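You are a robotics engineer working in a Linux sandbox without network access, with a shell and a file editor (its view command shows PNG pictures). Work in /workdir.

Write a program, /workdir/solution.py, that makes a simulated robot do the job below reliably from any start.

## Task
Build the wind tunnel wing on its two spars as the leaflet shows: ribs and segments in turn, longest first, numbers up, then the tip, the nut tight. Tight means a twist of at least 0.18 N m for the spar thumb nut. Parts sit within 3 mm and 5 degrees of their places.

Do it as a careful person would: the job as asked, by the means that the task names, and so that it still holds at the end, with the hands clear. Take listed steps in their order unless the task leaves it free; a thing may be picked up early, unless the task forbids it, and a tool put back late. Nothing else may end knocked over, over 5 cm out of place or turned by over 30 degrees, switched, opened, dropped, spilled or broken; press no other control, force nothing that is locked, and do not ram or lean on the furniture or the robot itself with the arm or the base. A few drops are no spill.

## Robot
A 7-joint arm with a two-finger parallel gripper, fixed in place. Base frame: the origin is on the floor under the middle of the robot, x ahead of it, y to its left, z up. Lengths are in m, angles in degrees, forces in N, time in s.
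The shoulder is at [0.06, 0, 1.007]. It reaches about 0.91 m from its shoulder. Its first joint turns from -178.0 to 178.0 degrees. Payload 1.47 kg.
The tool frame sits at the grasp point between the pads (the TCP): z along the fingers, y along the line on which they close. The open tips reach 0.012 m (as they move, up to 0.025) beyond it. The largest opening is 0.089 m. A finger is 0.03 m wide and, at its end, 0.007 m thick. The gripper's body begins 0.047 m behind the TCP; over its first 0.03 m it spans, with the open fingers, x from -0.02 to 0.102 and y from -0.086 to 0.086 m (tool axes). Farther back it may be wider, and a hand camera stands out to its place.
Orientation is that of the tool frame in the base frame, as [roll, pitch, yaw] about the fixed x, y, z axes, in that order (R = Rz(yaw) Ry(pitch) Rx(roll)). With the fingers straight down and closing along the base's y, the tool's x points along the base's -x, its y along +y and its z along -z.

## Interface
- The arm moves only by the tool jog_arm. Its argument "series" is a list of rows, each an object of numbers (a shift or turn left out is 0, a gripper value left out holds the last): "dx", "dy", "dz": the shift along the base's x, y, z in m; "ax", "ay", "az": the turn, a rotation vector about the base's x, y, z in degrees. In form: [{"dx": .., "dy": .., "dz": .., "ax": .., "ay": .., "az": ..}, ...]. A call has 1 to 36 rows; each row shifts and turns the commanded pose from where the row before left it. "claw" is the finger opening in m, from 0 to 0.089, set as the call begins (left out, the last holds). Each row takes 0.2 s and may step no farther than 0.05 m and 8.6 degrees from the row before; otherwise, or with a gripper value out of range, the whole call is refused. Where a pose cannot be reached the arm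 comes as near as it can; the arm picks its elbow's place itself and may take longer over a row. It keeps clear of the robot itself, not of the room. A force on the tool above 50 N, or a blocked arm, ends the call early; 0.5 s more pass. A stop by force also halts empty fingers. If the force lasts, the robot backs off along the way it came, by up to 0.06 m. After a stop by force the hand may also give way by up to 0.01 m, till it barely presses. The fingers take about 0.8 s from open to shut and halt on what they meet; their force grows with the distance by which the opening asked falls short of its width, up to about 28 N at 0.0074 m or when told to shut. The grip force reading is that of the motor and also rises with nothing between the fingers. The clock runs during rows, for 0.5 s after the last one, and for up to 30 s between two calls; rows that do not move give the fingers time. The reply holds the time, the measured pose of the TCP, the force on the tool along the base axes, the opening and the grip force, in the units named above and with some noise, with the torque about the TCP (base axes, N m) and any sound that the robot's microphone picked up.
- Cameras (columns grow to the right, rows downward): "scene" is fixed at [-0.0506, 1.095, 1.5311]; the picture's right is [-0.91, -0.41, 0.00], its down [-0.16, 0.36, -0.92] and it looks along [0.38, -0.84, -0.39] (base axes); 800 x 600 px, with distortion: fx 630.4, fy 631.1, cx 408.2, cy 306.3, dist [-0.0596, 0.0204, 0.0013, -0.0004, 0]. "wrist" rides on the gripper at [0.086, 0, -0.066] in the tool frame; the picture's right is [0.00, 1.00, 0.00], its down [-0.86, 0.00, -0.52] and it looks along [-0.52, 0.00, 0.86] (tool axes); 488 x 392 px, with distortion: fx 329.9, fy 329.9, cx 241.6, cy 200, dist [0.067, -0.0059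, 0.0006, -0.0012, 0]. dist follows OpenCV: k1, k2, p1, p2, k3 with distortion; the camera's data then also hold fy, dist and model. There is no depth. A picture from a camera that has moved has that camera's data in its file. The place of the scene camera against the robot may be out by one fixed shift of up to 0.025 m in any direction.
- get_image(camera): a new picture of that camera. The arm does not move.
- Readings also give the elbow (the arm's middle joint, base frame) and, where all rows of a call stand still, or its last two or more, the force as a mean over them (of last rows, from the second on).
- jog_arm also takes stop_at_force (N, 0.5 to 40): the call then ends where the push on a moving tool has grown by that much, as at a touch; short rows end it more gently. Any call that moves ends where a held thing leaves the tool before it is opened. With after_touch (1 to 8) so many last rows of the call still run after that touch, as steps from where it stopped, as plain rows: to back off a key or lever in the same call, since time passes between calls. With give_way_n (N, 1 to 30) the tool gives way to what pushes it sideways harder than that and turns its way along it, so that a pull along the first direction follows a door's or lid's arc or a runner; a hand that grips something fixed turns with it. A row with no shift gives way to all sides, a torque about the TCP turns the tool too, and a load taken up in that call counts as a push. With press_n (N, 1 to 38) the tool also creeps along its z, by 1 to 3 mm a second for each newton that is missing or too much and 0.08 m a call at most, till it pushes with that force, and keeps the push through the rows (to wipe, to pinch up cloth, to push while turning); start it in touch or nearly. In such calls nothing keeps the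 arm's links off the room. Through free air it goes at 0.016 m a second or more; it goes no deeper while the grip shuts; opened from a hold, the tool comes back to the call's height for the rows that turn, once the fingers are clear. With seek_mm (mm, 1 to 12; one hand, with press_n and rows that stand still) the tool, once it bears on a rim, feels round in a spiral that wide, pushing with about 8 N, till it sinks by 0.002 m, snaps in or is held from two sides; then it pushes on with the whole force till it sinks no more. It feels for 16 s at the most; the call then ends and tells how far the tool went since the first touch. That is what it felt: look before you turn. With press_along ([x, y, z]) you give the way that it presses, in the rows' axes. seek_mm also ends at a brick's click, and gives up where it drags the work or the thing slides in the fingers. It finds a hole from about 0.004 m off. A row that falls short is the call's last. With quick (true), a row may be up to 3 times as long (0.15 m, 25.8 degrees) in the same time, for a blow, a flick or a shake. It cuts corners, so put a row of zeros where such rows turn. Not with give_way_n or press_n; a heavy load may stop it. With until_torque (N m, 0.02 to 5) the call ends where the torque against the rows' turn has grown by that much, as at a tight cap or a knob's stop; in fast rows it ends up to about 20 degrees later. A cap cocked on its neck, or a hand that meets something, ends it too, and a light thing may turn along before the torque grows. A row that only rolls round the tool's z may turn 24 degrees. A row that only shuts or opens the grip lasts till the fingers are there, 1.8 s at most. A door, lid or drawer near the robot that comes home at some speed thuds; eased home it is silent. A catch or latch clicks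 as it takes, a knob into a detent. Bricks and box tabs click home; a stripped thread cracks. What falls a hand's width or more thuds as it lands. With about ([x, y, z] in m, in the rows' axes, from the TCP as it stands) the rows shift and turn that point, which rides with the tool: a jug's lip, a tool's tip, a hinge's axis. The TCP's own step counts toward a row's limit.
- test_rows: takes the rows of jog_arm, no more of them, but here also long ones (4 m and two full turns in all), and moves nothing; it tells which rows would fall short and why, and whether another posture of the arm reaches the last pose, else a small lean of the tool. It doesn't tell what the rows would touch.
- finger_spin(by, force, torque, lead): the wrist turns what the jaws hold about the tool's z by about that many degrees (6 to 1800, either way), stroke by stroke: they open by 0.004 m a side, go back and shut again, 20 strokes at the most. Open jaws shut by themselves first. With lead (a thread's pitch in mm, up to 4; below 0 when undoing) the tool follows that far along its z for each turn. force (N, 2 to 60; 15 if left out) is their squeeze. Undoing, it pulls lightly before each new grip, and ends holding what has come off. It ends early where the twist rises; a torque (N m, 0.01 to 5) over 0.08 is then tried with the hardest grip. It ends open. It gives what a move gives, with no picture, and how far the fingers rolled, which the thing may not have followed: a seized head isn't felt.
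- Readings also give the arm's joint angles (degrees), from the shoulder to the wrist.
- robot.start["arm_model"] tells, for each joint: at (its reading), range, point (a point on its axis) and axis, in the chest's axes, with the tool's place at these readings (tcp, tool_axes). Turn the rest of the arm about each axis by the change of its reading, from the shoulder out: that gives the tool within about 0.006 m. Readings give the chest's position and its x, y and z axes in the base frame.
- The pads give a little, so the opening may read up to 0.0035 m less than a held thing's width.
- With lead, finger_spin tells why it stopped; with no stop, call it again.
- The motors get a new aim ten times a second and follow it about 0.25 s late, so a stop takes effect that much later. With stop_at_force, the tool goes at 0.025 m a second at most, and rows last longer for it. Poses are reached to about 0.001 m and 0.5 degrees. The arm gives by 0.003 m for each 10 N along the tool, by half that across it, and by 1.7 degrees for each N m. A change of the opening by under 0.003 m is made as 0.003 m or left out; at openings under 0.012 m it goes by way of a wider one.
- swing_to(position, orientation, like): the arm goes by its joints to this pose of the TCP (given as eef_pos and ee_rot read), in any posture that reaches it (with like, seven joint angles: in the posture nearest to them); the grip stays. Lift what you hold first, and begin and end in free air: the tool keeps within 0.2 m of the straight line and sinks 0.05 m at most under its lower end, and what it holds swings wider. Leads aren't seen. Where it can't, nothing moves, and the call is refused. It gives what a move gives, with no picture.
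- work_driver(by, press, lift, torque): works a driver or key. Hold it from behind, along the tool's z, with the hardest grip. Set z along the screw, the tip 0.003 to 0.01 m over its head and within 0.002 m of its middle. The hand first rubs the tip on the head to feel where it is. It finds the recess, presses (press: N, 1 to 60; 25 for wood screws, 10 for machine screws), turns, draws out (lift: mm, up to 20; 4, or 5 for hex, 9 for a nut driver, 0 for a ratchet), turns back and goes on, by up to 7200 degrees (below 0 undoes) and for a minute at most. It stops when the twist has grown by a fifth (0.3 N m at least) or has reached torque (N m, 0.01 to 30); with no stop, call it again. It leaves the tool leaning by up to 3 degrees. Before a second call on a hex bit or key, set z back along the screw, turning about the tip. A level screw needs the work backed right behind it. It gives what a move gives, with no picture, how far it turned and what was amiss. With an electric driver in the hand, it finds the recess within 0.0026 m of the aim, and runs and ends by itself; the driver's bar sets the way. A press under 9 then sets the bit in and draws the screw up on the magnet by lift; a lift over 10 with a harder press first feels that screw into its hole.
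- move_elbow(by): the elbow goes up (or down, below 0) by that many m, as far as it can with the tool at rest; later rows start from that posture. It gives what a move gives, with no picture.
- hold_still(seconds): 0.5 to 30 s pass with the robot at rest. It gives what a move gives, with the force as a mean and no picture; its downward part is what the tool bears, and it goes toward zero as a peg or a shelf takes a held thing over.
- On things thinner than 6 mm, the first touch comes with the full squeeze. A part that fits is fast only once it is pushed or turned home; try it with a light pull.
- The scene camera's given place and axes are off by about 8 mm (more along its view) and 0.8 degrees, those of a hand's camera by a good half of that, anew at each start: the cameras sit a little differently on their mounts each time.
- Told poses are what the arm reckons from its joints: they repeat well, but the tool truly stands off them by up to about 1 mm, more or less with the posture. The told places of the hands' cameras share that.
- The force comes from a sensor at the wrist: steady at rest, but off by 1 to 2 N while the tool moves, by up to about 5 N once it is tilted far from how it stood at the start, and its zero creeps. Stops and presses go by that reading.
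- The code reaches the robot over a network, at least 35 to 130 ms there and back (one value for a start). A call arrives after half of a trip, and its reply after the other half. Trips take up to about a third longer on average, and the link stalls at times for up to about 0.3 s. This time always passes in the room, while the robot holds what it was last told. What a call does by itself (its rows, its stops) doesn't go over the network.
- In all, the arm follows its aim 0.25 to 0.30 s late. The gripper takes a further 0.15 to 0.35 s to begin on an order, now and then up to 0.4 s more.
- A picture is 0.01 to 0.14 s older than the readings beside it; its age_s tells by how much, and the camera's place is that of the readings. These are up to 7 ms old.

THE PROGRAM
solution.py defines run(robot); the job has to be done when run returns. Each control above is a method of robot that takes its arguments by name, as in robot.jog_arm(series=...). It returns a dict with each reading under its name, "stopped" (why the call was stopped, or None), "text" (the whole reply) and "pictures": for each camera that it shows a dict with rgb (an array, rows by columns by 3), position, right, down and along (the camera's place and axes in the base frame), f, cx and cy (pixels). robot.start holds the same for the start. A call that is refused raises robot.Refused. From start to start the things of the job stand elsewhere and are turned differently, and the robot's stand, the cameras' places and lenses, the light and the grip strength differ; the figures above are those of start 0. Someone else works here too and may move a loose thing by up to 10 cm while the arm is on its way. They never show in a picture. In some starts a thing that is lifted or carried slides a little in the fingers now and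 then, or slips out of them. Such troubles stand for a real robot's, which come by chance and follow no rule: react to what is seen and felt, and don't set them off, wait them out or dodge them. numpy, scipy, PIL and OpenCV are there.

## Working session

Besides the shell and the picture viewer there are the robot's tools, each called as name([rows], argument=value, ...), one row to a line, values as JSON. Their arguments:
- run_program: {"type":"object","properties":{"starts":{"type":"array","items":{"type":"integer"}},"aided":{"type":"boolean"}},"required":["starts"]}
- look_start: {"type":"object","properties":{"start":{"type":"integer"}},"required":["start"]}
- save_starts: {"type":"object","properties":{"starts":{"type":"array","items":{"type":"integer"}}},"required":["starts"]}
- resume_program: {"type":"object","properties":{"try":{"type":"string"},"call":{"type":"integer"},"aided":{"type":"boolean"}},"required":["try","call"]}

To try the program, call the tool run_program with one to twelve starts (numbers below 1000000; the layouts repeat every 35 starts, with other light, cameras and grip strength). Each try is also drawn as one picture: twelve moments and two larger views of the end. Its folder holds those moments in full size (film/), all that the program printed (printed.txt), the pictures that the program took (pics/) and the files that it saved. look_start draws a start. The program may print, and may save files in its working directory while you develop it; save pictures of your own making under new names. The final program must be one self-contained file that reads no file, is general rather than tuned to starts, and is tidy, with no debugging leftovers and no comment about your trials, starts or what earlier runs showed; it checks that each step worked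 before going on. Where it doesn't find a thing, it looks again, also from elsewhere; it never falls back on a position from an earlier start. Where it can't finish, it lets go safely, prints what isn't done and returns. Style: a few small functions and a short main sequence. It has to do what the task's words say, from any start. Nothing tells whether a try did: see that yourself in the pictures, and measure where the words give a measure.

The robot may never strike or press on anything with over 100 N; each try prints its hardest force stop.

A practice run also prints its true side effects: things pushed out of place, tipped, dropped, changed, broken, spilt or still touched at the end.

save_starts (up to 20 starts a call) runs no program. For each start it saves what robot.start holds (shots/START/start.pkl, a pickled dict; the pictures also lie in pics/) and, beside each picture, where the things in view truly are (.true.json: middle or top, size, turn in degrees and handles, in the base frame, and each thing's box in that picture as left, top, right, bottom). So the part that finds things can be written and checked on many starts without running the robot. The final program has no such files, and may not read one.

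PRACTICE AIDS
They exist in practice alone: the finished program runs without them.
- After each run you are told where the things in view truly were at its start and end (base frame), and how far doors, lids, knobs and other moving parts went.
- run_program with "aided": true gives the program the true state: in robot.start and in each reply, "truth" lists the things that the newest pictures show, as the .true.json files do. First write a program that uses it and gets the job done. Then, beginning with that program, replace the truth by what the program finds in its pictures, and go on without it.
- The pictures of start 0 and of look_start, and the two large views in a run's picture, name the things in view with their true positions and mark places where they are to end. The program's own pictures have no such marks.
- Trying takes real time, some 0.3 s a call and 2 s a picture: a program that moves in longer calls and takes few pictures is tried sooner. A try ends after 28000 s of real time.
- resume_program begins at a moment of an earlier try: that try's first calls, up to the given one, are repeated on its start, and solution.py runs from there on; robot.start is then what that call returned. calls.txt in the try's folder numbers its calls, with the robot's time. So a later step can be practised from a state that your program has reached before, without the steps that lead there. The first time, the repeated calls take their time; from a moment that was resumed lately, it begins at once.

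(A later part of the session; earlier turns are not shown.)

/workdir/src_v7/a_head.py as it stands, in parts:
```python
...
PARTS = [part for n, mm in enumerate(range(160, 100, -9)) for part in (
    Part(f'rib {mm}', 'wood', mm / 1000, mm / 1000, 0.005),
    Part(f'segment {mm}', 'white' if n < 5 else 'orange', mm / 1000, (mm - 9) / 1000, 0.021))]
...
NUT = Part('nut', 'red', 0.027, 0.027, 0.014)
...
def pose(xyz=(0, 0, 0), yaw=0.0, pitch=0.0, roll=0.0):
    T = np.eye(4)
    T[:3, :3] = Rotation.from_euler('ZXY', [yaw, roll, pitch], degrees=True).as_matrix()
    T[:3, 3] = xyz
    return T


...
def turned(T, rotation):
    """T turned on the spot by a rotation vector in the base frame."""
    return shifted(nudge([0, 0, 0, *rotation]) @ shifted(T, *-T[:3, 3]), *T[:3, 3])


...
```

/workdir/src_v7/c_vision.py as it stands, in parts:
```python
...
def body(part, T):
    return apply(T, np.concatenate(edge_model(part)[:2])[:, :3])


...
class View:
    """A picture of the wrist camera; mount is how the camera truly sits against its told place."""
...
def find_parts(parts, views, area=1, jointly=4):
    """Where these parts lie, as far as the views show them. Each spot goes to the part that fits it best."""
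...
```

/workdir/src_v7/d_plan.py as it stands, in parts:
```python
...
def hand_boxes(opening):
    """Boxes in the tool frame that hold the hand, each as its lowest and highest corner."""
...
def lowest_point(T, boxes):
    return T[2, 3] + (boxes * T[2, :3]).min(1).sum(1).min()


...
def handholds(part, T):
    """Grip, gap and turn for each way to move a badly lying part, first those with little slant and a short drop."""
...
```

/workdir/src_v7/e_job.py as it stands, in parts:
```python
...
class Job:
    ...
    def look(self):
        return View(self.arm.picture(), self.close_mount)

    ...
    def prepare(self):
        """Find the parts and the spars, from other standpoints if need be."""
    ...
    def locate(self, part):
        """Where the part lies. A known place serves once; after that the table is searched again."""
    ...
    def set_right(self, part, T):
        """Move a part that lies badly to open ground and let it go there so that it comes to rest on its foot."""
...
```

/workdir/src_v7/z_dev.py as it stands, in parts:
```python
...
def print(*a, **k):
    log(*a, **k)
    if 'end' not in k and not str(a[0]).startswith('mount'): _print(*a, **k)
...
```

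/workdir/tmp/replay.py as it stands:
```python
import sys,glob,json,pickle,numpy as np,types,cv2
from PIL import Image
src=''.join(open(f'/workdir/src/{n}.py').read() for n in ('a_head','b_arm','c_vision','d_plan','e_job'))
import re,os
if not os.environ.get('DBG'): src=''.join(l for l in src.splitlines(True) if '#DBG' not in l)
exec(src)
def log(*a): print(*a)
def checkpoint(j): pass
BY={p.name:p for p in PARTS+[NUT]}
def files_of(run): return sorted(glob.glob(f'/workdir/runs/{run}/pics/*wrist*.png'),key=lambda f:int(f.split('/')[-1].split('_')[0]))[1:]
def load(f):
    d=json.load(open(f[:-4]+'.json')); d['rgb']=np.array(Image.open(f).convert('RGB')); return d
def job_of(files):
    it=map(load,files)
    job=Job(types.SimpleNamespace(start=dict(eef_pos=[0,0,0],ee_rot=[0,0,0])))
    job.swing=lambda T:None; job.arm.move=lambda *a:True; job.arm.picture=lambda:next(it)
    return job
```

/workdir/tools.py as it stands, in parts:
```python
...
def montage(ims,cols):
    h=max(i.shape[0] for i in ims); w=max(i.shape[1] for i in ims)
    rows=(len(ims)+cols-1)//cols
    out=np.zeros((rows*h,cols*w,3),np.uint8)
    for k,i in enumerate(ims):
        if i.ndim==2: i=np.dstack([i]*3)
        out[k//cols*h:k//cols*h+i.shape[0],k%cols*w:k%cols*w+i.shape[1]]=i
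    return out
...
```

View /workdir/tmp/o.png

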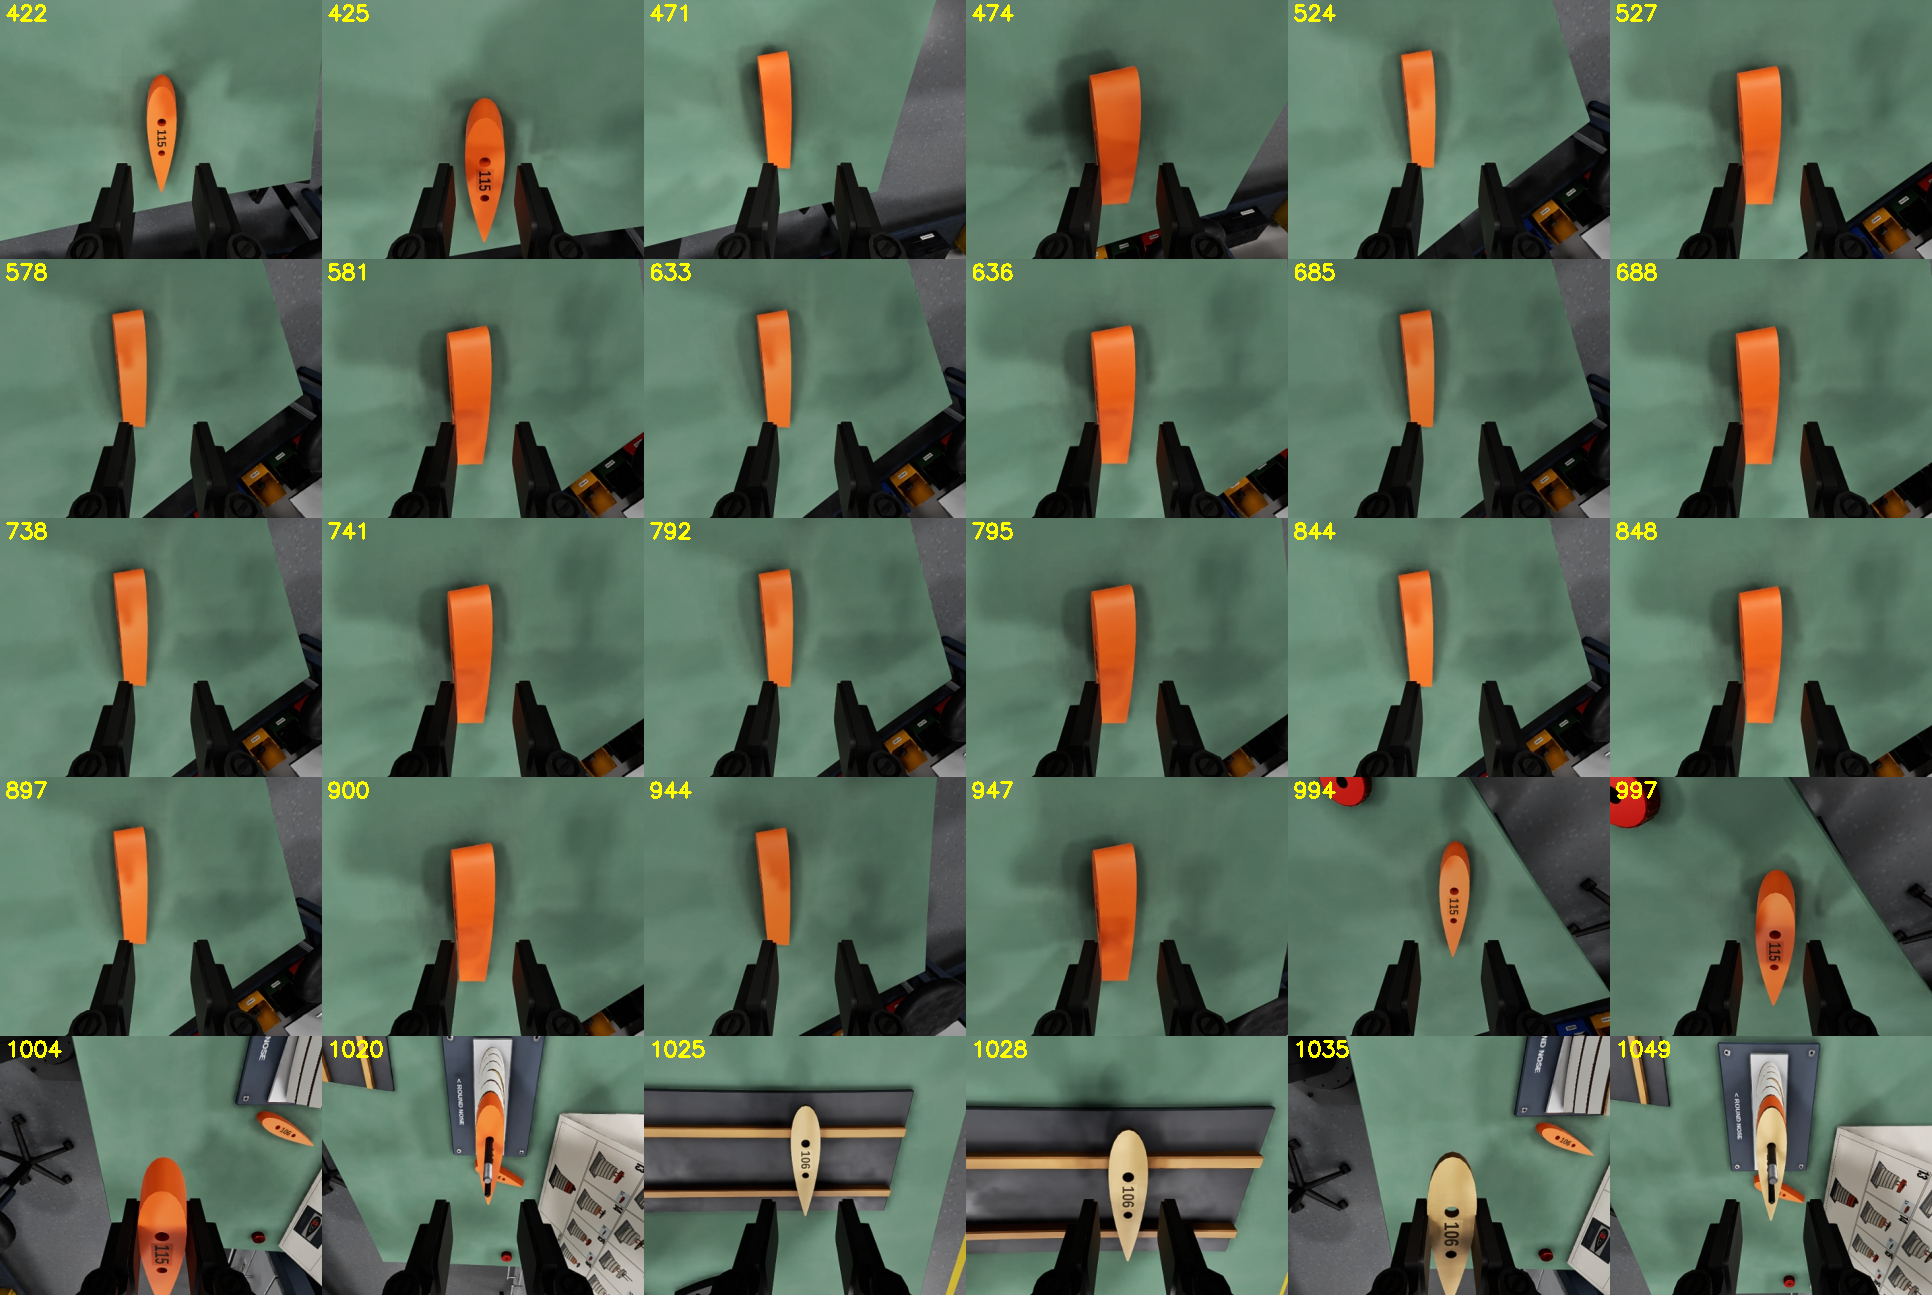

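```bash
cd /workdir; cat tmp/x_310.py src/z_dev.py build.sh res.sh; sed -n 520,545p runs/050_start324/calls.txt; grep -l RIGHT runs/*/log.txt; grep -h RIGHT runs/*/log.txt | head -40
```

```text
def checkpoint(job): pass
def experiment(robot):
    model = pickle.load(open('/workdir/runs/042_start284/ck607.pkl', 'rb'))[2]
    robot.start = dict(robot.start, arm_model=model); _N[0] = 498
    job = Job(robot); d = pickle.load(open('/workdir/tmp/state_046_start310.pkl', 'rb'))
    job.__dict__.update(d); job.todo = [NUT]; job.places = {NUT: d['places']['nut']}
    log('spars', job.spars[:3, 3], 0, 1)
    job.look(); job.fit_on(NUT); job.rise()


import pickle, traceback
np.set_printoptions(precision=4, suppress=True, linewidth=200)
_LOG = open('log.txt', 'w'); _N = [0]; _print = print
def log(*a, **k):
    _print(*[round(float(x), 2) if isinstance(x, (float, np.floating)) else x for x in a], file=_LOG, flush=True, **k)
def print(*a, **k):
    log(*a, **k)
    if 'end' not in k and not str(a[0]).startswith('mount'): _print(*a, **k)
def checkpoint(job):
    log('CHECKPOINT', _N[0])
    d = {k: v for k, v in job.__dict__.items() if k != 'arm'}; d['cameras'] = job.arm.cameras
    d['todo'] = [p.name for p in d['todo']]
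    for k in ('places',): d[k] = {p.name: T for p, T in d[k].items()}
    pickle.dump((d, job.arm.goal, job.arm.robot.start['arm_model']), open(f'ck{_N[0]}.pkl', 'wb'))
def restore(robot, path):
    d, goal, model = pickle.load(open(path, 'rb')); by = {p.name: p for p in PARTS + [NUT]}
    robot.start = dict(robot.start, arm_model=model); _N[0] = int(path.split('ck')[-1][:-4])
    job = Job(robot); job.__dict__.update(d); job.arm.goal = goal; job.arm.cameras = d.get('cameras', [])
    job.todo = [by[n] for n in d['todo']]
    for k in ('places',): setattr(job, k, {by[n]: T for n, T in d[k].items()})
    return job
class Spy:
    def __init__(s, r): s.r = r; s.start = r.start; s.Refused = r.Refused; s.last = None
    def __getattr__(s, name):
        def call(**k):
            r = getattr(s.r, name)(**k); _N[0] += 1
            if name == 'get_image':
                log(f'  {_N[0]} picture'); pickle.dump((r['pictures'][k['camera']], {a: r[a] for a in ('eef_pos', 'ee_rot', 'opening')} if 'eef_pos' in r else s.last), open(f'p{_N[0]}.pkl', 'wb'))
            else:
                s.last = {a: b for a, b in r.items() if a not in ('pictures', 'text')}
                extra = {a: r[a] for a in r if a not in s.start and a not in ('stopped', 'text', 'pictures', 'truth') and not a.startswith(('joints allow', 'mean', 'force, mean'))}
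                log(f'  {_N[0]} {name[:4]}', len(k.get('series', [])), 't', r['t'], np.round(r['eef_pos'], 4).tolist(), 'F', r['contact_force'], 'T', r['wrist_torque'], 'op', round(r['opening'] * 1000, 1), r['grasp_force'], 'q', np.round(r['joint angles']).astype(int).tolist(), r['stopped'] or '', extra or '')
            return r
        return call
_run = run
def run(robot):
    try:
        (globals().get('experiment') or _run)(Spy(robot))
    except Exception:
        print(traceback.format_exc()[-900:])
#!/bin/bash
# build.sh dev [experiment file] | final
cd /workdir
if [ "$1" = final ]; then cat src/[a-e]_*.py | grep -v '#DBG' > solution.py
else cat src/[a-e]_*.py src/z_dev.py $2 > solution.py; fi
python3 -c "import ast;ast.parse(open('solution.py').read())"
#!/bin/bash
# res.sh run call [n parts] : build a program that goes on from that checkpoint
cat > /workdir/tmp/x_res.py <<P

def experiment(robot):
    job = restore(robot, '/workdir/runs/$1/ck$2.pkl')
    for part in job.todo[:${3:-99}]: job.fit_on(part)
    job.rise()
P
/workdir/build.sh dev /workdir/tmp/x_res.py
520 889.5 s get_image
521 891.0 s swing_to
522 892.0 s hold_still
523 892.1 s get_image
524 918.9 s swing_to
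525 922.0 s swing_to
526 926.0 s jog_arm
527 927.1 s hold_still
528 927.2 s get_image
529 930.3 s jog_arm
530 931.3 s hold_still
531 931.4 s get_image
532 934.1 s jog_arm
533 936.2 s jog_arm
534 937.2 s hold_still
535 938.8 s jog_arm
536 942.3 s jog_arm
537 945.0 s jog_arm
538 945.8 s jog_arm
539 947.4 s jog_arm
540 948.5 s hold_still
541 950.5 s jog_arm
542 953.5 s jog_arm
543 955.2 s jog_arm
544 956.2 s hold_still
545 958.4 s jog_arm
runs/030_start215/log.txt
runs/031_start215/log.txt
runs/032_start215/log.txt
runs/033_start215/log.txt
runs/034_start215/log.txt
runs/035_start251/log.txt
runs/035_start252/log.txt
runs/035_start255/log.txt
runs/035_start258/log.txt
runs/038_start265/log.txt
runs/038_start277/log.txt
runs/040_start265/log.txt
runs/041_start265/log.txt
RIGHT [ 0.4954 -0.0866  0.73  ] 1.0 25.78 [-92.   4.  -0.] [0.6921 0.2735 0.7809] [ 0.8   0.42 -0.42] -94
RIGHT [ 0.7314 -0.0938  0.73  ] 1.0 26.65 [-0. 90. -0.] [0.7169 0.2753 0.7623] [ 0.32 -0.56 -0.77] -97
RIGHT [ 0.5628 -0.3283  0.73  ] 1.0 31.76 [ -0. 120.  -0.] [ 0.6514 -0.3474  0.8031] [ 0.86  0.08 -0.5 ] 134
RIGHT [0.5098 0.3274 0.744 ] 1.0 33.62 [ -2. 120.   0.] [0.6508 0.3139 0.8072] [ 0.82 -0.28 -0.5 ] -133
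RIGHT [ 0.4954 -0.0868  0.73  ] 1.0 30.86 [88. -4.  0.] [0.7156 0.2315 0.7876] [ 0.83  0.43 -0.34] 82
RIGHT [ 0.7314 -0.0939  0.73  ] 1.0 26.65 [-0. 90. -0.] [ 0.5489 -0.0993  0.7623] [ 0.32  0.56 -0.77] 109
RIGHT [ 0.5626 -0.3283  0.73  ] 1.0 31.76 [ -0. 120.  -0.] [ 0.6602 -0.365   0.8031] [ 0.61  0.61 -0.5 ] 93
RIGHT [0.5098 0.3273 0.744 ] 1.0 33.62 [ -3. 120.   0.] [0.664  0.2344 0.8072] [ 0.45 -0.74 -0.5 ] -100
RIGHT [ 0.5608 -0.0767  0.7426] -0.0 26.65 [-52.  30.   0.] [0.6738 0.2186 0.7641] [ 0.25 -0.43 -0.87] -101
RIGHT [ 0.5532 -0.0889  0.7376] 0.02 26.68 [ 51. -30.   0.] [0.6777 0.2214 0.7607] [ 0.11 -0.62 -0.78] -80
RIGHT [ 0.5613 -0.0761  0.7391] 0.0 26.65 [-52.  30.   0.] [0.6739 0.2186 0.7642] [ 0.25 -0.43 -0.87] -100
RIGHT [ 0.5585 -0.3428  0.73  ] 1.0 31.76 [ -7. 120.  -0.] [ 0.6614 -0.366   0.8031] [ 0.57  0.65 -0.5 ] 90
RIGHT [ 0.6311 -0.3756  0.7487] -1.0 31.76 [119.  16.  -0.] [ 0.6598 -0.3597  0.811 ] [ 0.68  0.53 -0.5 ] 112
RIGHT [0.503  0.3253 0.744 ] 1.0 33.62 [ -3. 120.   0.] [0.664  0.2344 0.8072] [ 0.45 -0.74 -0.5 ] -100
RIGHT [ 0.5608 -0.0767  0.7426] -0.0 26.65 [-52.  30.   0.] [0.6738 0.2186 0.7641] [ 0.25 -0.43 -0.87] -101
RIGHT [0.6623 0.016  0.7402] 1.0 12.37 [ 0.  1. -0.] [ 0.5647 -0.2703  0.7599] [ 0.15 -0.08 -0.98] 3
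RIGHT [ 0.4541 -0.2427  0.7519] -1.0 25.06 [-28. 117.  -2.] [0.7102 0.2748 0.7954] [ 0.59 -0.63 -0.5 ] -106
RIGHT [ 0.5099 -0.0236  0.7393] 0.73 33.14 [-28.   4.   0.] [0.7214 0.2611 0.7655] [ 0.27 -0.21 -0.94] -27
RIGHT [ 0.5168 -0.0079  0.744 ] -0.06 22.47 [-62.   9.   0.] [0.7191 0.2706 0.7656] [ 0.36 -0.6  -0.72] -9
RIGHT [0.7066 0.2396 0.7449] -0.06 22.46 [-51. -35.   0.] [0.714  0.2689 0.7673] [ 0.53 -0.47 -0.71] -19
RIGHT [ 0.6358 -0.1297  0.7439] -0.16 24.56 [39. 53. -0.] [0.7383 0.1472 0.7664] [ 0.54  0.51 -0.67] 59
RIGHT [0.7714 0.1445 0.7427] -0.05 22.29 [ 45. -43.   0.] [0.7349 0.1729 0.7705] [ 0.65 -0.51 -0.56] 134
RIGHT [0.5842 0.2942 0.762 ] -0.42 29.1 [-71. -28.   0.] [0.7364 0.1774 0.7749] [ 0.57 -0.64 -0.52] -26
RIGHT [0.7104 0.3321 0.751 ] -1.0 23.09 [-40. 113.   3.] [0.7382 0.1913 0.8034] [ 0.36 -0.79 -0.5 ] -94
RIGHT [0.6294 0.0479 0.7335] 0.63 22.41 [ -0. -34.   0.] [ 0.6258 -0.3014  0.7641] [ 0.26  0.25 -0.93] -20
RIGHT [0.631  0.3487 0.7297] 0.68 22.98 [ -1. -31.   0.] [ 0.6263 -0.3018  0.7638] [ 0.29  0.25 -0.93] 31
RIGHT [ 0.5211 -0.2671  0.7474] -0.06 22.75 [62. -7.  0.] [0.7141 0.1946 0.7661] [ 0.5   0.48 -0.72] 62
RIGHT [ 0.7216 -0.1296  0.7436] -0.06 22.35 [-55. -29.   0.] [ 0.5851 -0.2196  0.7655] [ 0.38  0.59 -0.71] 10
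RIGHT [ 0.7217 -0.1297  0.7431] -0.07 22.43 [-56. -29.   0.] [ 0.5763 -0.1819  0.7656] [-0.15 -0.68 -0.71] -7
RIGHT [ 0.5514 -0.2353  0.744 ] -1.0 26.71 [-81.  39.   0.] [0.7154 0.2264 0.7624] [ 0.36 -0.53 -0.77] -105
RIGHT [0.5822 0.2271 0.744 ] -1.0 26.68 [83. 36. -0.] [0.7294 0.1858 0.7624] [-0.04  0.64 -0.77] 102
RIGHT [0.6998 0.2505 0.744 ] -1.0 26.68 [-84. -33.   0.] [0.7125 0.2256 0.7593] [ 0.51 -0.57 -0.64] 68
RIGHT [0.6994 0.2507 0.744 ] -1.0 26.68 [-33.  84.  -0.] [0.7164 0.227  0.7624] [ 0.34 -0.55 -0.77] -102
RIGHT [0.6997 0.2506 0.744 ] -1.0 26.68 [-33.  84.  -0.] [0.7164 0.227  0.7624] [ 0.33 -0.55 -0.77] -102
RIGHT [ 0.5515 -0.2357  0.744 ] -1.0 26.71 [-81.  39.   0.] [ 0.5201 -0.2876  0.7624] [ 0.46  0.45 -0.77] 104
RIGHT [ 0.5332 -0.2808  0.7422] 0.0 26.67 [ 44. -41.   0.] [ 0.5267 -0.2821  0.7605] [ 0.44  0.47 -0.77] -78
```

```bash
cd /workdir; cat > tmp/mk324.py <<'EOF'
exec(open('/workdir/tmp/replay.py').read())
F=files_of('050_start324'); job=job_of(F); job.prepare()
job.todo=job.todo[11:]; print([p.name for p in job.todo])
num=lambda f:int(f.split('/')[-1].split('_')[0])
S=[f for f in F if 480<num(f)<524][-10:]; print([num(f) for f in S])
places=find_parts(job.todo,[View(load(f),job.mount) for f in S],job.area)
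for p,T in places.items(): print(p.name,T.round(3)[:3].tolist())
d={k:v for k,v in job.__dict__.items() if k not in('arm','swing')}; d['todo']=[p.name for p in job.todo]; d['places']={p.name:T for p,T in places.items()}
pickle.dump(d,open('/workdir/tmp/state_324.pkl','wb'))
part=job.todo[0]; T=places[part]
for G,gap,turn in handholds(part,T)[:6]:
    rel=turned(T@G,turn); P=rel@inv(G)
    print(gap,turn.round(),'tool z',(T@G)[:3,2].round(2),rel[:3,2].round(2),'part low - hand low',round(1000*(body(part,P)[:,2].min()-lowest_point(rel,hand_boxes(gap+0.01))),1), G[:3,3].round(4))
EOF
python tmp/mk324.py
cat > tmp/x_324.py <<'EOF'

def checkpoint(job): pass
def job324(robot):
    model = pickle.load(open('/workdir/runs/042_start289/' + sorted(f for f in __import__('os').listdir('/workdir/runs/042_start289') if f.startswith('ck'))[0], 'rb'))[2]
    robot.start = dict(robot.start, arm_model=model); _N[0] = 523
    job = Job(robot); d = pickle.load(open('/workdir/tmp/state_324.pkl', 'rb')); by = {p.name: p for p in PARTS + [NUT]}
    job.__dict__.update(d); job.todo = [by[n] for n in d['todo']]; job.places = {by[n]: T for n, T in d['places'].items()}
    return job
def experiment(robot):
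    job = job324(robot); part = job.todo[0]; arm = job.arm
    move, claw = arm.move, arm.claw
    def m(*a, **k):
        if k.get('step') == 0.008:
            for s in (0.01, 0.02, 0.035):
                move(A[0] @ pose((0, 0, -s)), **k); job.look()
        r = move(*a, **k)
        if A[1]: job.look()
        return r
    def c(o):
        claw(o); A[0] = arm.goal
        if o == 0: A[1] = True
        if A[1]: job.look()
    A = [None, False]; arm.move, arm.claw = m, c
    job.set_right(part, job.locate(part))
EOF
./build.sh dev tmp/x_324.py
```

```text
['segment 115', 'rib 106', 'segment 106', 'tip', 'nut']
[492, 495, 498, 501, 504, 507, 510, 513, 516, 519]
segment 106 [[0.9, 0.436, -0.0, 0.652], [-0.436, 0.9, -0.0, -0.089], [0.0, 0.0, 1.0, 0.73]]
rib 106 [[0.993, 0.12, -0.0, 0.461], [-0.12, 0.993, 0.0, 0.374], [0.0, 0.0, 1.0, 0.744]]
tip [[0.196, 0.981, -0.0, 0.652], [-0.981, 0.196, -0.0, 0.242], [-0.0, 0.0, 1.0, 0.73]]
nut [[1.0, -0.0, 0.0, 0.701], [0.0, 1.0, -0.0, -0.375], [-0.0, 0.0, 1.0, 0.73]]
segment 115 [[-0.8, -0.014, 0.6, 0.533], [0.597, 0.084, 0.798, -0.312], [-0.062, 0.996, -0.059, 0.743]]
0.022371768101527842 [ 50. -37.   0.] tool z [-0.18 -0.25 -0.95] [ 0.42  0.56 -0.72] part low - hand low 4.1 [0.0239 0.0227 0.016 ]
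0.022371768101527842 [ 50. -37.   0.] tool z [-0.18 -0.25 -0.95] [ 0.42  0.56 -0.72] part low - hand low 4.1 [0.0239 0.0227 0.016 ]
0.0224025068815413 [ 50. -37.   0.] tool z [-0.18 -0.25 -0.95] [ 0.42  0.56 -0.72] part low - hand low 3.5 [0.0124 0.0229 0.0161]
0.0224025068815413 [ 50. -37.   0.] tool z [-0.18 -0.25 -0.95] [ 0.42  0.56 -0.72] part low - hand low 3.5 [0.0124 0.0229 0.0161]
0.022371768101527842 [ 50. -37.   0.] tool z [-0.32 -0.14 -0.94] [ 0.27  0.65 -0.71] part low - hand low 4.2 [0.0195 0.0246 0.0165]
0.022371768101527842 [ 50. -37.   0.] tool z [-0.32 -0.14 -0.94] [ 0.27  0.65 -0.71] part low - hand low 4.2 [0.0195 0.0246 0.0165]
```

resume_program(try="050_start324", call=523)

```text
start 324: the program ran to its end; ended at 906 s after 5 calls; force stops 0; side effects: none; picture: runs/051_start324/film.png
truly, at the start (base frame, m): first wing rib middle [0.477, 0.311, 0.746], turned -7.0 degrees; first wing segment middle [0.495, -0.087, 0.74], turned 2.0 degrees; second wing rib middle [0.491, 0.429, 0.746], turned -7.0 degrees; second wing segment middle [0.649, -0.255, 0.741], turned -7.0 degrees; third wing rib middle [0.455, 0.136, 0.746], turned -7.0 degrees; third wing segment middle [0.476, -0.163, 0.74], turned 176.0 degrees; fourth wing rib middle [0.47, 0.253, 0.746], turned -7.0 degrees; fourth wing segment middle [0.443, -0.39, 0.74], turned 27.0 degrees; fifth wing rib middle [0.448, 0.077, 0.746], turned -7.0 degrees; fifth wing segment middle [0.441, 0.007, 0.741], turned -10.0 degrees; sixth wing rib middle [0.463, 0.194, 0.746], turned -7.0 degrees; sixth wing segment middle [0.45, -0.299, 0.74], turned 165.0 degrees; seventh wing rib middle [0.484, 0.37, 0.746], turned -7.0 degrees; seventh wing segment middle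 [0.672, -0.099, 0.74], turned -26.0 degrees; wing tip middle [0.655, 0.221, 0.736], turned -79.0 degrees; spar thumb nut middle [0.701, -0.374, 0.737], turned 99.0 degrees
truly, at the end (base frame, m): first wing rib middle [0.651, 0.03, 0.75], turned -90.0 degrees; first wing segment middle [0.65, 0.03, 0.763], turned -91.0 degrees; second wing rib middle [0.651, 0.032, 0.776], turned -91.0 degrees; second wing segment middle [0.65, 0.032, 0.789], turned -91.0 degrees; third wing rib middle [0.651, 0.034, 0.802], turned -91.0 degrees; third wing segment middle [0.651, 0.034, 0.815], turned -91.0 degrees; fourth wing rib middle [0.651, 0.036, 0.828], turned -91.0 degrees; fourth wing segment middle [0.651, 0.035, 0.841], turned -90.0 degrees; fifth wing rib middle [0.652, 0.037, 0.854], turned -90.0 degrees; fifth wing segment middle [0.651, 0.037, 0.867], turned -90.0 degrees; sixth wing rib middle [0.651, 0.04, 0.88], turned -90.0 degrees; sixth wing segment middle [0.543, -0.287, 0.741], turned 144.0 degrees; seventh wing rib middle [0.484, 0.371, 0.746], turned -7.0 degrees; seventh wing segment middle [0.672, -0.099, 0.74], turned -26.0 degrees; wing tip middle [0.655, 0.221, 0.736], turned -79.0 degrees; spar thumb nut middle [0.701, -0.374, 0.737], turned 99.0 degrees
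Traceback (most recent call last):
  File "solution.py", line 1207, in run
    (globals().get('experiment') or _run)(Spy(robot))
    ~~~~~~~~~~~~~~~~~~~~~~~~~~~~~~~~~~~~~^^^^^^^^^^^^
  File "solution.py", line 1233, in experiment
    job.set_right(part, job.locate(part))
    ~~~~~~~~~~~~~^^^^^^^^^^^^^^^^^^^^^^^^
  File "solution.py", line 924, in set_right
    self.take(part, T, G, gap)
    ~~~~~~~~~^^^^^^^^^^^^^^^^^
  File "solution.py", line 867, in take
    T = self.recognise(part, T)
  File "solution.py", line 847, in recognise
    raise Failed('it is no longer where it was')
<run_path>.Failed: it is no longer where it was
```

```bash
cd /workdir; cut -c1-250 runs/051_start324/log.txt | head -12; grep -n "def \|GRIP" /dev/null; python - <<'EOF'
import pickle,numpy as np
d=pickle.load(open('/workdir/tmp/state_324.pkl','rb')); print(d['mount'],d['close_mount'])
EOF
ls runs/051_start324 runs/051_start324/pics
```

```text
RIGHT [ 0.5333 -0.3117  0.7429] -0.06 22.37 [ 50. -37.   0.] [ 0.526  -0.3093  0.7655] [ 0.42  0.56 -0.72] 3
GRIP segment 115 [-14.  11.   0.] 5
  524 swin 0 t 897.9 [0.5197, -0.0157, 1.1001] F [0.4, -0.2, 0.1] T [0.01, 0.08, 0.01] op 88.5 0.0 q [-6, -11, -4, 110, 16, 74, -102]  
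  525 swin 0 t 901.1 [0.5235, -0.2833, 1.0502] F [0.0, -0.9, 0.4] T [0.14, -0.01, -0.03] op 88.5 0.1 q [-22, 16, -2, 85, -17, 84, 15]  
  526 jog_ 13 t 905.1 [0.5231, -0.2828, 0.8433] F [-0.1, -0.9, 0.4] T [0.14, -0.03, -0.02] op 31.9 0.1 q [-22, 25, -4, 106, -20, 55, 24]  
  527 hold 0 t 906.2 [0.523, -0.2828, 0.8434] F [-0.2, -0.7, 0.2] T [0.1, -0.04, -0.01] op 31.9 0.0 q [-22, 25, -4, 106, -20, 55, 24]  
  528 picture
seen segment 115 [ 0.541  -0.3024  0.73  ] 140.62 0.14 [0.12]
Traceback (most recent call last):
  File "solution.py", line 1207, in run
    (globals().get('experiment') or _run)(Spy(robot))
[[ 9.99998832e-01  1.80101810e-05  1.52825371e-03 -6.52899598e-04]
 [-7.15925660e-06  9.99974795e-01 -7.09991987e-03 -1.97200000e-04]
 [-1.52834306e-03  7.09990064e-03  9.99973627e-01 -1.01422003e-03]
 [ 0.00000000e+00  0.00000000e+00  0.00000000e+00  1.00000000e+00]] [[ 9.99991914e-01 -2.02708581e-03  3.47324327e-03 -1.76755541e-03]
 [ 2.05200381e-03  9.99972076e-01 -7.18579252e-03 -3.14039678e-04]
 [-3.45858007e-03  7.19286152e-03  9.99968150e-01 -1.10379206e-03]
 [ 0.00000000e+00  0.00000000e+00  0.00000000e+00  1.00000000e+00]]
runs/051_start324:
calls.txt
film
film.png
log.txt
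p528.pkl
pics
printed.txt
solution.py

runs/051_start324/pics:
573_wrist.json
573_wrist.png
578_wrist.json
578_wrist.png
```

```bash
cd /workdir; sed -i 's/480<num(f)<524/530<num(f)<574/' tmp/mk324.py; python tmp/mk324.py | grep -v "^0.02"; ./build.sh dev tmp/x_324.py
```

```text
['segment 115', 'rib 106', 'segment 106', 'tip', 'nut']
[544, 548, 551, 554, 557, 560, 563, 566, 569, 572]
tip [[0.197, 0.98, 0.0, 0.652], [-0.98, 0.197, -0.0, 0.242], [-0.0, 0.0, 1.0, 0.73]]
rib 106 [[0.993, 0.119, 0.0, 0.461], [-0.119, 0.993, -0.0, 0.374], [-0.0, 0.0, 1.0, 0.744]]
nut [[1.0, -0.0, 0.0, 0.701], [0.0, 1.0, -0.0, -0.374], [-0.0, 0.0, 1.0, 0.73]]
segment 106 [[0.9, 0.436, -0.0, 0.651], [-0.436, 0.9, -0.0, -0.089], [0.0, 0.0, 1.0, 0.73]]
segment 115 [[-0.812, -0.023, 0.584, 0.558], [0.581, 0.065, 0.811, -0.311], [-0.057, 0.998, -0.04, 0.743]]
```

resume_program(try="050_start324", call=523)

```text
start 324: the program ran to its end; ended at 947 s after 44 calls; force stops 0; side effects: none; picture: runs/052_start324/film.png
truly, at the start (base frame, m): first wing rib middle [0.477, 0.311, 0.746], turned -7.0 degrees; first wing segment middle [0.495, -0.087, 0.74], turned 2.0 degrees; second wing rib middle [0.491, 0.429, 0.746], turned -7.0 degrees; second wing segment middle [0.649, -0.255, 0.741], turned -7.0 degrees; third wing rib middle [0.455, 0.136, 0.746], turned -7.0 degrees; third wing segment middle [0.476, -0.163, 0.74], turned 176.0 degrees; fourth wing rib middle [0.47, 0.253, 0.746], turned -7.0 degrees; fourth wing segment middle [0.443, -0.39, 0.74], turned 27.0 degrees; fifth wing rib middle [0.448, 0.077, 0.746], turned -7.0 degrees; fifth wing segment middle [0.441, 0.007, 0.741], turned -10.0 degrees; sixth wing rib middle [0.463, 0.194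, 0.746], turned -7.0 degrees; sixth wing segment middle [0.45, -0.299, 0.74], turned 165.0 degrees; seventh wing rib middle [0.484, 0.37, 0.746], turned -7.0 degrees; seventh wing segment middle [0.672, -0.099, 0.74], turned -26.0 degrees; wing tip middle [0.655, 0.221, 0.736], turned -79.0 degrees; spar thumb nut middle [0.701, -0.374, 0.737], turned 99.0 degrees
truly, at the end (base frame, m): first wing rib middle [0.651, 0.03, 0.75], turned -90.0 degrees; first wing segment middle [0.65, 0.03, 0.763], turned -91.0 degrees; second wing rib middle [0.651, 0.032, 0.776], turned -91.0 degrees; second wing segment middle [0.65, 0.032, 0.789], turned -91.0 degrees; third wing rib middle [0.651, 0.034, 0.802], turned -91.0 degrees; third wing segment middle [0.651, 0.034, 0.815], turned -91.0 degrees; fourth wing rib middle [0.651, 0.036, 0.828], turned -91.0 degrees; fourth wing segment middle [0.651, 0.035, 0.841], turned -90.0 degrees; fifth wing rib middle [0.652, 0.037, 0.854], turned -90.0 degrees; fifth wing segment middle [0.651, 0.037, 0.867], turned -90.0 degrees; sixth wing rib middle [0.651, 0.04, 0.88], turned -90.0 degrees; sixth wing segment middle [0.564, -0.291, 0.741], turned 145.0 degrees; seventh wing rib middle [0.484, 0.371, 0.746], turned -7.0 degrees; seventh wing segment middle [0.672, -0.099, 0.74], turned -26.0 degrees; wing tip middle [0.655, 0.221, 0.736], turned -79.0 degrees; spar thumb nut middle [0.701, -0.374, 0.737], turned 99.0 degrees
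```

```bash
cd /workdir; cat > tmp/mont.py <<'EOF'
import sys,glob,cv2,numpy as np
sys.path.insert(0,'/workdir'); from tools import montage
run=sys.argv[1]; a,b=(int(sys.argv[2]),int(sys.argv[3])) if len(sys.argv)>3 else (0,999); s=float(sys.argv[4]) if len(sys.argv)>4 else 0.75
F=sorted(glob.glob(f'/workdir/runs/{run}/pics/*wrist*.png'),key=lambda f:int(f.split('/')[-1].split('_')[0]))[a:b]
ims=[]
for f in F:
    im=cv2.resize(cv2.imread(f),None,fx=s,fy=s,interpolation=cv2.INTER_AREA); cv2.putText(im,f.split('/')[-1].split('_')[0],(5,20),0,0.6,(0,255,255),2); ims.append(im)
cv2.imwrite('/workdir/tmp/o.png',montage(ims,int(1900/ims[0].shape[1])))
EOF
python tmp/mont.py 052_start324 1 99; grep -v "picture\|hold" runs/052_start324/log.txt | cut -c1-220
```

```text
RIGHT [ 0.5578 -0.3106  0.743 ] -0.04 21.94 [ 50. -36.   0.] [ 0.5505 -0.3091  0.7654] [ 0.4   0.56 -0.73] 3
GRIP segment 115 [-15.  10.   0.] 6
  524 swin 0 t 897.9 [0.5202, -0.0157, 1.1001] F [0.5, -0.2, 0.1] T [0.01, 0.09, 0.02] op 88.5 0.0 q [-8, -10, -2, 110, 17, 74, -102]  
  525 swin 0 t 901.1 [0.5472, -0.2817, 1.0499] F [0.1, -0.9, 0.1] T [0.13, 0.0, -0.03] op 88.5 0.1 q [-22, 20, -1, 79, -17, 86, 15]  
  526 jog_ 13 t 905.3 [0.5473, -0.2823, 0.8434] F [0.1, -1.0, 0.2] T [0.14, -0.01, -0.02] op 31.9 0.1 q [-21, 28, -3, 100, -20, 57, 23]  
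seen segment 115 [ 0.5578 -0.3103  0.7444] 144.32 0.84 [0.86]
askew [-76.5  51.4  -2.9]
  529 jog_ 2 t 909.6 [0.5473, -0.2813, 0.7941] F [-0.1, -1.0, 0.4] T [0.15, -0.04, -0.02] op 31.9 0.0 q [-21, 33, -4, 102, -21, 50, 26]  
seen segment 115 [ 0.5577 -0.3103  0.7433] 144.12 0.83 [0.74]
askew [-75.7  51.8  -2.4]
  532 jog_ 8 t 913.6 [0.547, -0.2812, 0.7633] F [0.2, -0.8, 0.1] T [0.11, 0.02, -0.03] op 31.9 0.2 q [-21, 36, -4, 102, -20, 47, 26]  
  533 jog_ 3 t 915.6 [0.5475, -0.2811, 0.7641] F [0.8, -0.2, 2.7] T [0.14, -0.03, -0.03] op 23.6 27.7 q [-21, 36, -4, 102, -20, 47, 26]  
  537 jog_ 5 t 919.4 [0.5468, -0.2806, 0.8437] F [-0.2, -0.9, 0.0] T [0.14, -0.05, -0.02] op 22.0 27.8 q [-21, 28, -4, 100, -19, 57, 23]  
  540 jog_ 14 t 924.0 [0.5511, -0.3093, 0.7958] F [1.2, 0.0, -0.1] T [-0.01, 0.13, 0.07] op 21.7 27.4 q [-61, 42, 19, 95, 36, 59, -34]  
  543 jog_ 9 t 927.6 [0.5507, -0.3088, 0.763] F [1.0, 0.6, 1.1] T [-0.01, 0.09, 0.06] op 21.7 27.8 q [-61, 46, 19, 94, 36, 56, -36]  
  546 jog_ 1 t 929.6 [0.5503, -0.3085, 0.7659] F [1.3, 0.0, -0.7] T [0.01, 0.13, 0.09] op 21.7 28.0 q [-61, 46, 19, 95, 36, 56, -35]  
  549 jog_ 3 t 932.3 [0.5506, -0.3087, 0.7661] F [1.1, 0.1, -0.6] T [0.02, 0.1, 0.06] op 31.5 0.1 q [-61, 46, 19, 95, 36, 56, -35]  
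  553 jog_ 2 t 935.6 [0.5463, -0.314, 0.7728] F [1.1, 0.4, -0.3] T [-0.04, 0.11, 0.04] op 31.5 0.2 q [-62, 45, 18, 94, 36, 57, -35]  
  556 jog_ 2 t 937.7 [0.5423, -0.3201, 0.7814] F [1.2, 0.3, -0.8] T [0.01, 0.09, 0.05] op 31.5 0.2 q [-62, 44, 18, 94, 35, 59, -35]  
  559 jog_ 2 t 939.9 [0.5368, -0.3276, 0.7911] F [1.1, 0.2, -0.5] T [0.0, 0.11, 0.06] op 31.5 0.1 q [-63, 43, 18, 94, 35, 60, -35]  
  562 jog_ 2 t 942.0 [0.5304, -0.3369, 0.8029] F [1.0, 0.2, -0.5] T [-0.01, 0.1, 0.04] op 31.5 0.0 q [-64, 42, 17, 93, 35, 62, -34]  
  565 jog_ 12 t 946.2 [0.5303, -0.3369, 1.0498] F [1.1, 0.0, -0.6] T [0.02, 0.1, 0.06] op 31.5 0.1 q [-64, 27, 17, 77, 34, 88, -17]  
```

View /workdir/tmp/o.png

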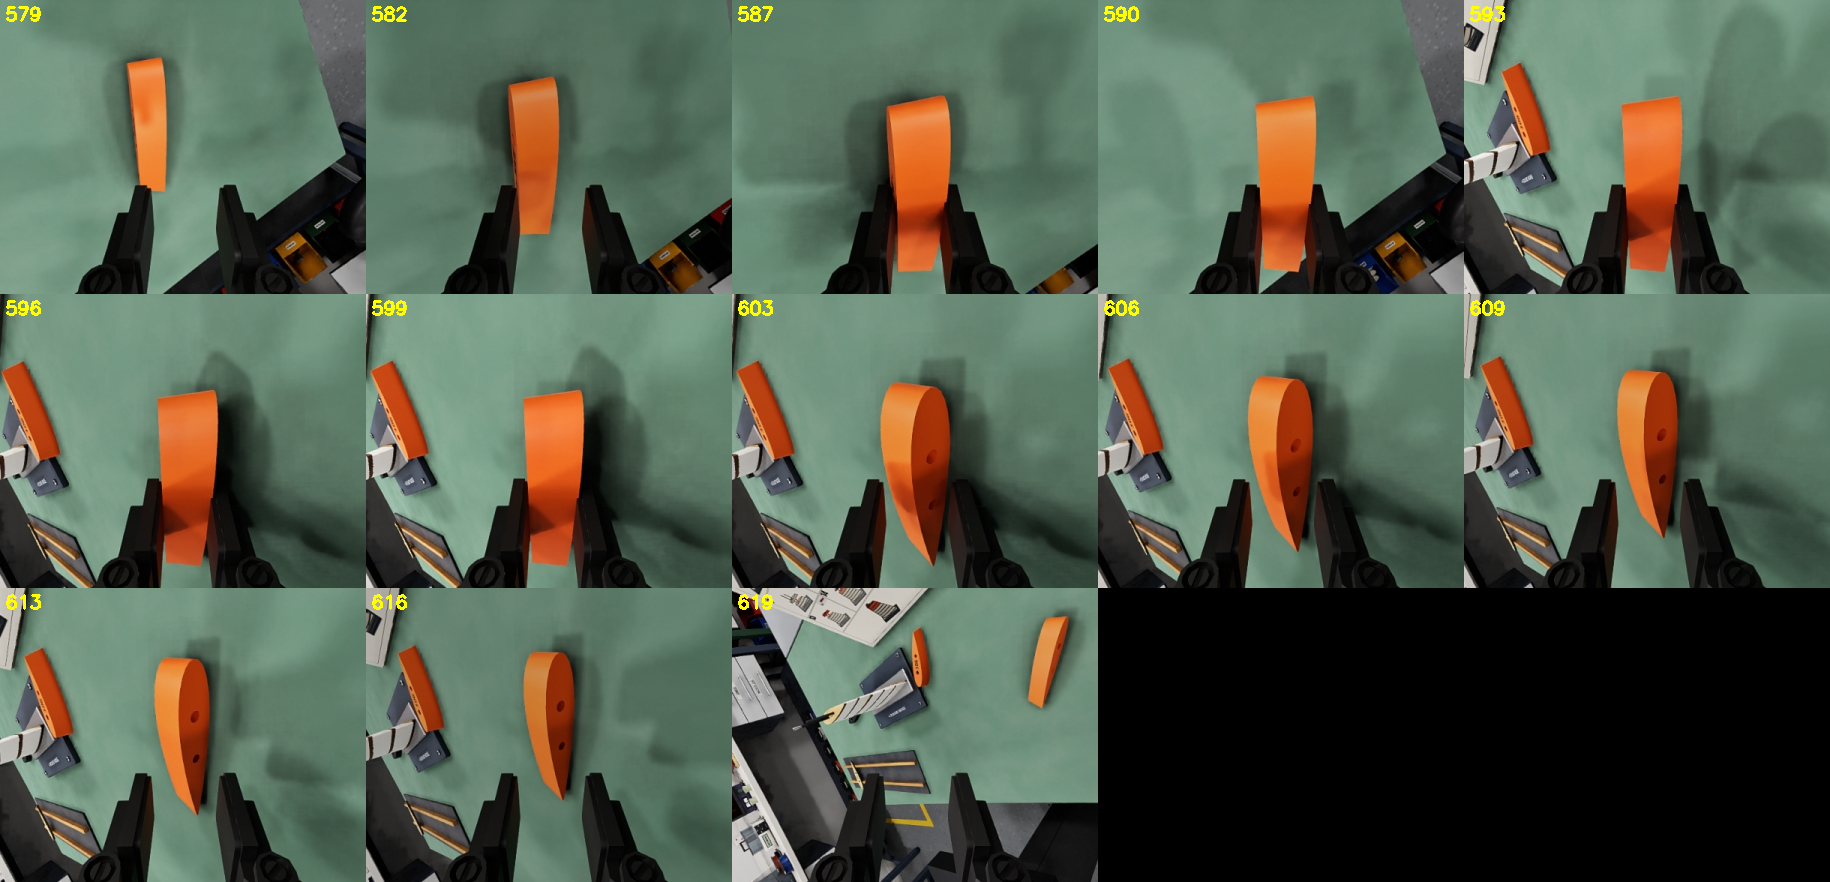

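```bash
cd /workdir; for r in runs/03[5-9]* runs/04[0-4]*; do grep -h "^GRIP\|^held\|^RIGHT" $r/log.txt 2>/dev/null | python3 -c "
import sys,re,numpy as np
prev=None
for l in sys.stdin:
    if l.startswith('GRIP'): prev=l.strip()
    elif l.startswith('held') and prev:
        v=[float(x) for x in re.findall(r'\[(.*?)\]',l)[1].split()]
        g=[float(x) for x in re.findall(r'\[(.*?)\]',prev)[0].split()]
        if abs(v[0])>2.5 or np.hypot(g[0],g[1])>14: print('$r'[5:],prev,'|',l.strip())
"; done | head -50
```

```text
035_start251 GRIP segment 115 [ 14. -58.  -0.] -45 | held segment 115 [ 0.1 -0.2 -0.2] [0.2 0.2 0.5] 0.89
035_start252 GRIP segment 124 [20.  1.  2.] -12 | held segment 124 [ 1.2 -0.1  1.4] [ 0.4 -0.1  0. ] 0.88
035_start254 GRIP nut [-11. -18.  -0.] 0 | held nut [-0.6  0.1 -0.4] [-0.7  0.1  0.1] 0.77
035_start255 GRIP segment 133 [-17.  -6.   0.] -138 | held segment 133 [0.2 0.4 0.7] [ 0.1  0.1 -0.4] 0.93
035_start255 GRIP segment 115 [ 20. -57.   9.] 23 | held segment 115 [-0.8  0.3  0.3] [ 0.2  0.2 -0.5] 0.96
038_start262 GRIP nut [ -5. -20.   0.] 0 | held nut [-0.2 -0.2 -0.1] [-0.3  1.   0. ] 0.67
038_start265 GRIP segment 151 [-18.   2.   0.] -24 | held segment 151 [-0.9  0.   0.2] [-0.1  0.4  0.1] 0.95
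038_start265 GRIP segment 106 [  5. -15.  -1.] 77 | held segment 106 [-0.3 -1.6 -1.2] [-7.8  0.1 -0.1] 0.92
038_start265 GRIP nut [ 0.  0. -0.] 0 | held nut [ 0.8  0.1 -4.3] [ 3.1  0.3 -0.2] 0.63
041_start265 GRIP nut [-15.  14.   0.] -76 | held nut [-0.5  0.2 -0.7] [-0.2 -0.9  0. ] 0.81
042_start280 GRIP segment 106 [-30.  -5.   0.] -121 | held segment 106 [-1.7 -0.2  0.2] [0.1 0.2 0.3] 0.95
042_start281 GRIP segment 133 [  1. -18.  -0.] 119 | held segment 133 [-0.3  0.1 -0.1] [-0.2  0.2  0. ] 0.83
042_start281 GRIP segment 124 [ 6.  0. -0.] 151 | held segment 124 [ 1.  -0.9  1.5] [-3.4 -0.2  0.5] 0.88
042_start284 GRIP nut [-11. -25.  -0.] 0 | held nut [-0.2 -0.2 -0.2] [-0.8 -0.  -0. ] 0.71
042_start288 GRIP segment 151 [-29.  -9.   0.] -147 | held segment 151 [-1.4  0.1  0.3] [-0.2 -0.2 -0.2] 0.91
042_start289 GRIP nut [ -9. -16.  -0.] 0 | held nut [-0.9  0.7 -0.6] [-0.7 -1.1 -0. ] 0.82
042_start290 GRIP segment 133 [-23.  -8.  -0.] -138 | held segment 133 [-2.2 -0.2  1. ] [0.2 0.2 0.2] 0.84
044_start284 GRIP nut [ 10. -25.  -0.] -46 | held nut [-0.1 -0.4 -0.9] [-0.4 -0.7 -0.1] 0.74
```

```bash
cd /workdir; cat > tmp/leans.py <<'EOF'
exec(open('/workdir/tmp/replay.py').read())
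import os
seen=set()
for r in sorted(glob.glob('/workdir/runs/04[2-6]_start*')+glob.glob('/workdir/runs/050_start*')):
    run=r.split('/')[-1]; s=int(run.split('start')[1])%35
    if s in seen: continue
    seen.add(s); out=[]
    for f in files_of(run)[16:]:
        d=json.load(open(f[:-4]+'.json'))
        if d['position'][2]<0.89 and abs(d['right'][2])>0.03: out.append(round(float(np.degrees(np.arcsin(d['right'][2])))))
    print(run,s,out)
EOF
python tmp/leans.py
```

```text
042_start280 0 []
042_start281 1 [6, 6]
042_start282 2 []
042_start283 3 []
042_start284 4 [3]
042_start285 5 []
042_start286 6 []
042_start287 7 []
042_start288 8 []
042_start289 9 [-3]
042_start290 10 []
042_start291 11 [3]
045_start292 12 []
045_start293 13 [3]
045_start294 14 []
045_start295 15 []
045_start296 16 []
045_start297 17 [8]
045_start298 18 []
045_start299 19 [9]
045_start300 20 [-18]
045_start301 21 []
045_start302 22 [5, 6]
045_start303 23 []
046_start304 24 [-15]
046_start305 25 [3]
046_start306 26 []
046_start307 27 []
046_start308 28 []
046_start309 29 []
046_start310 30 []
046_start311 31 []
046_start312 32 []
046_start313 33 [-18, -17]
046_start314 34 []
```

```bash
cd /workdir; for r in 045_start300 046_start304 046_start313 045_start299 045_start297; do echo $r; cat runs/$r/printed.txt; done; cat > tmp/leans2.py <<'EOF'
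exec(open('/workdir/tmp/replay.py').read())
sys.path.insert(0,'/workdir'); from tools import montage
ims=[]
for run in ('045_start300','046_start304','046_start313','045_start299'):
    F=files_of(run)[16:]
    for i,f in enumerate(F):
        d=json.load(open(f[:-4]+'.json'))
        if d['position'][2]<0.875 and abs(d['right'][2])>0.12:
            for g in F[i:i+3]:
                im=cv2.resize(cv2.imread(g),None,fx=0.64,fy=0.64,interpolation=cv2.INTER_AREA); cv2.putText(im,run[-3:]+' '+g.split('/')[-1].split('_')[0],(5,20),0,0.6,(0,255,255),2); ims.append(im)
cv2.imwrite('/workdir/tmp/o.png',montage(ims,6))
EOF
python tmp/leans2.py
```

```text
045_start300
segment 160: it is no longer where it was
segment 142: the grip did not hold
segment 115: the grip did not hold
046_start304
046_start313
segment 142: the grip did not hold
nut: it is no longer where it was
045_start299
045_start297
segment 124: it was lost or held up on the way
rib 106: it was lost or held up on the way
```

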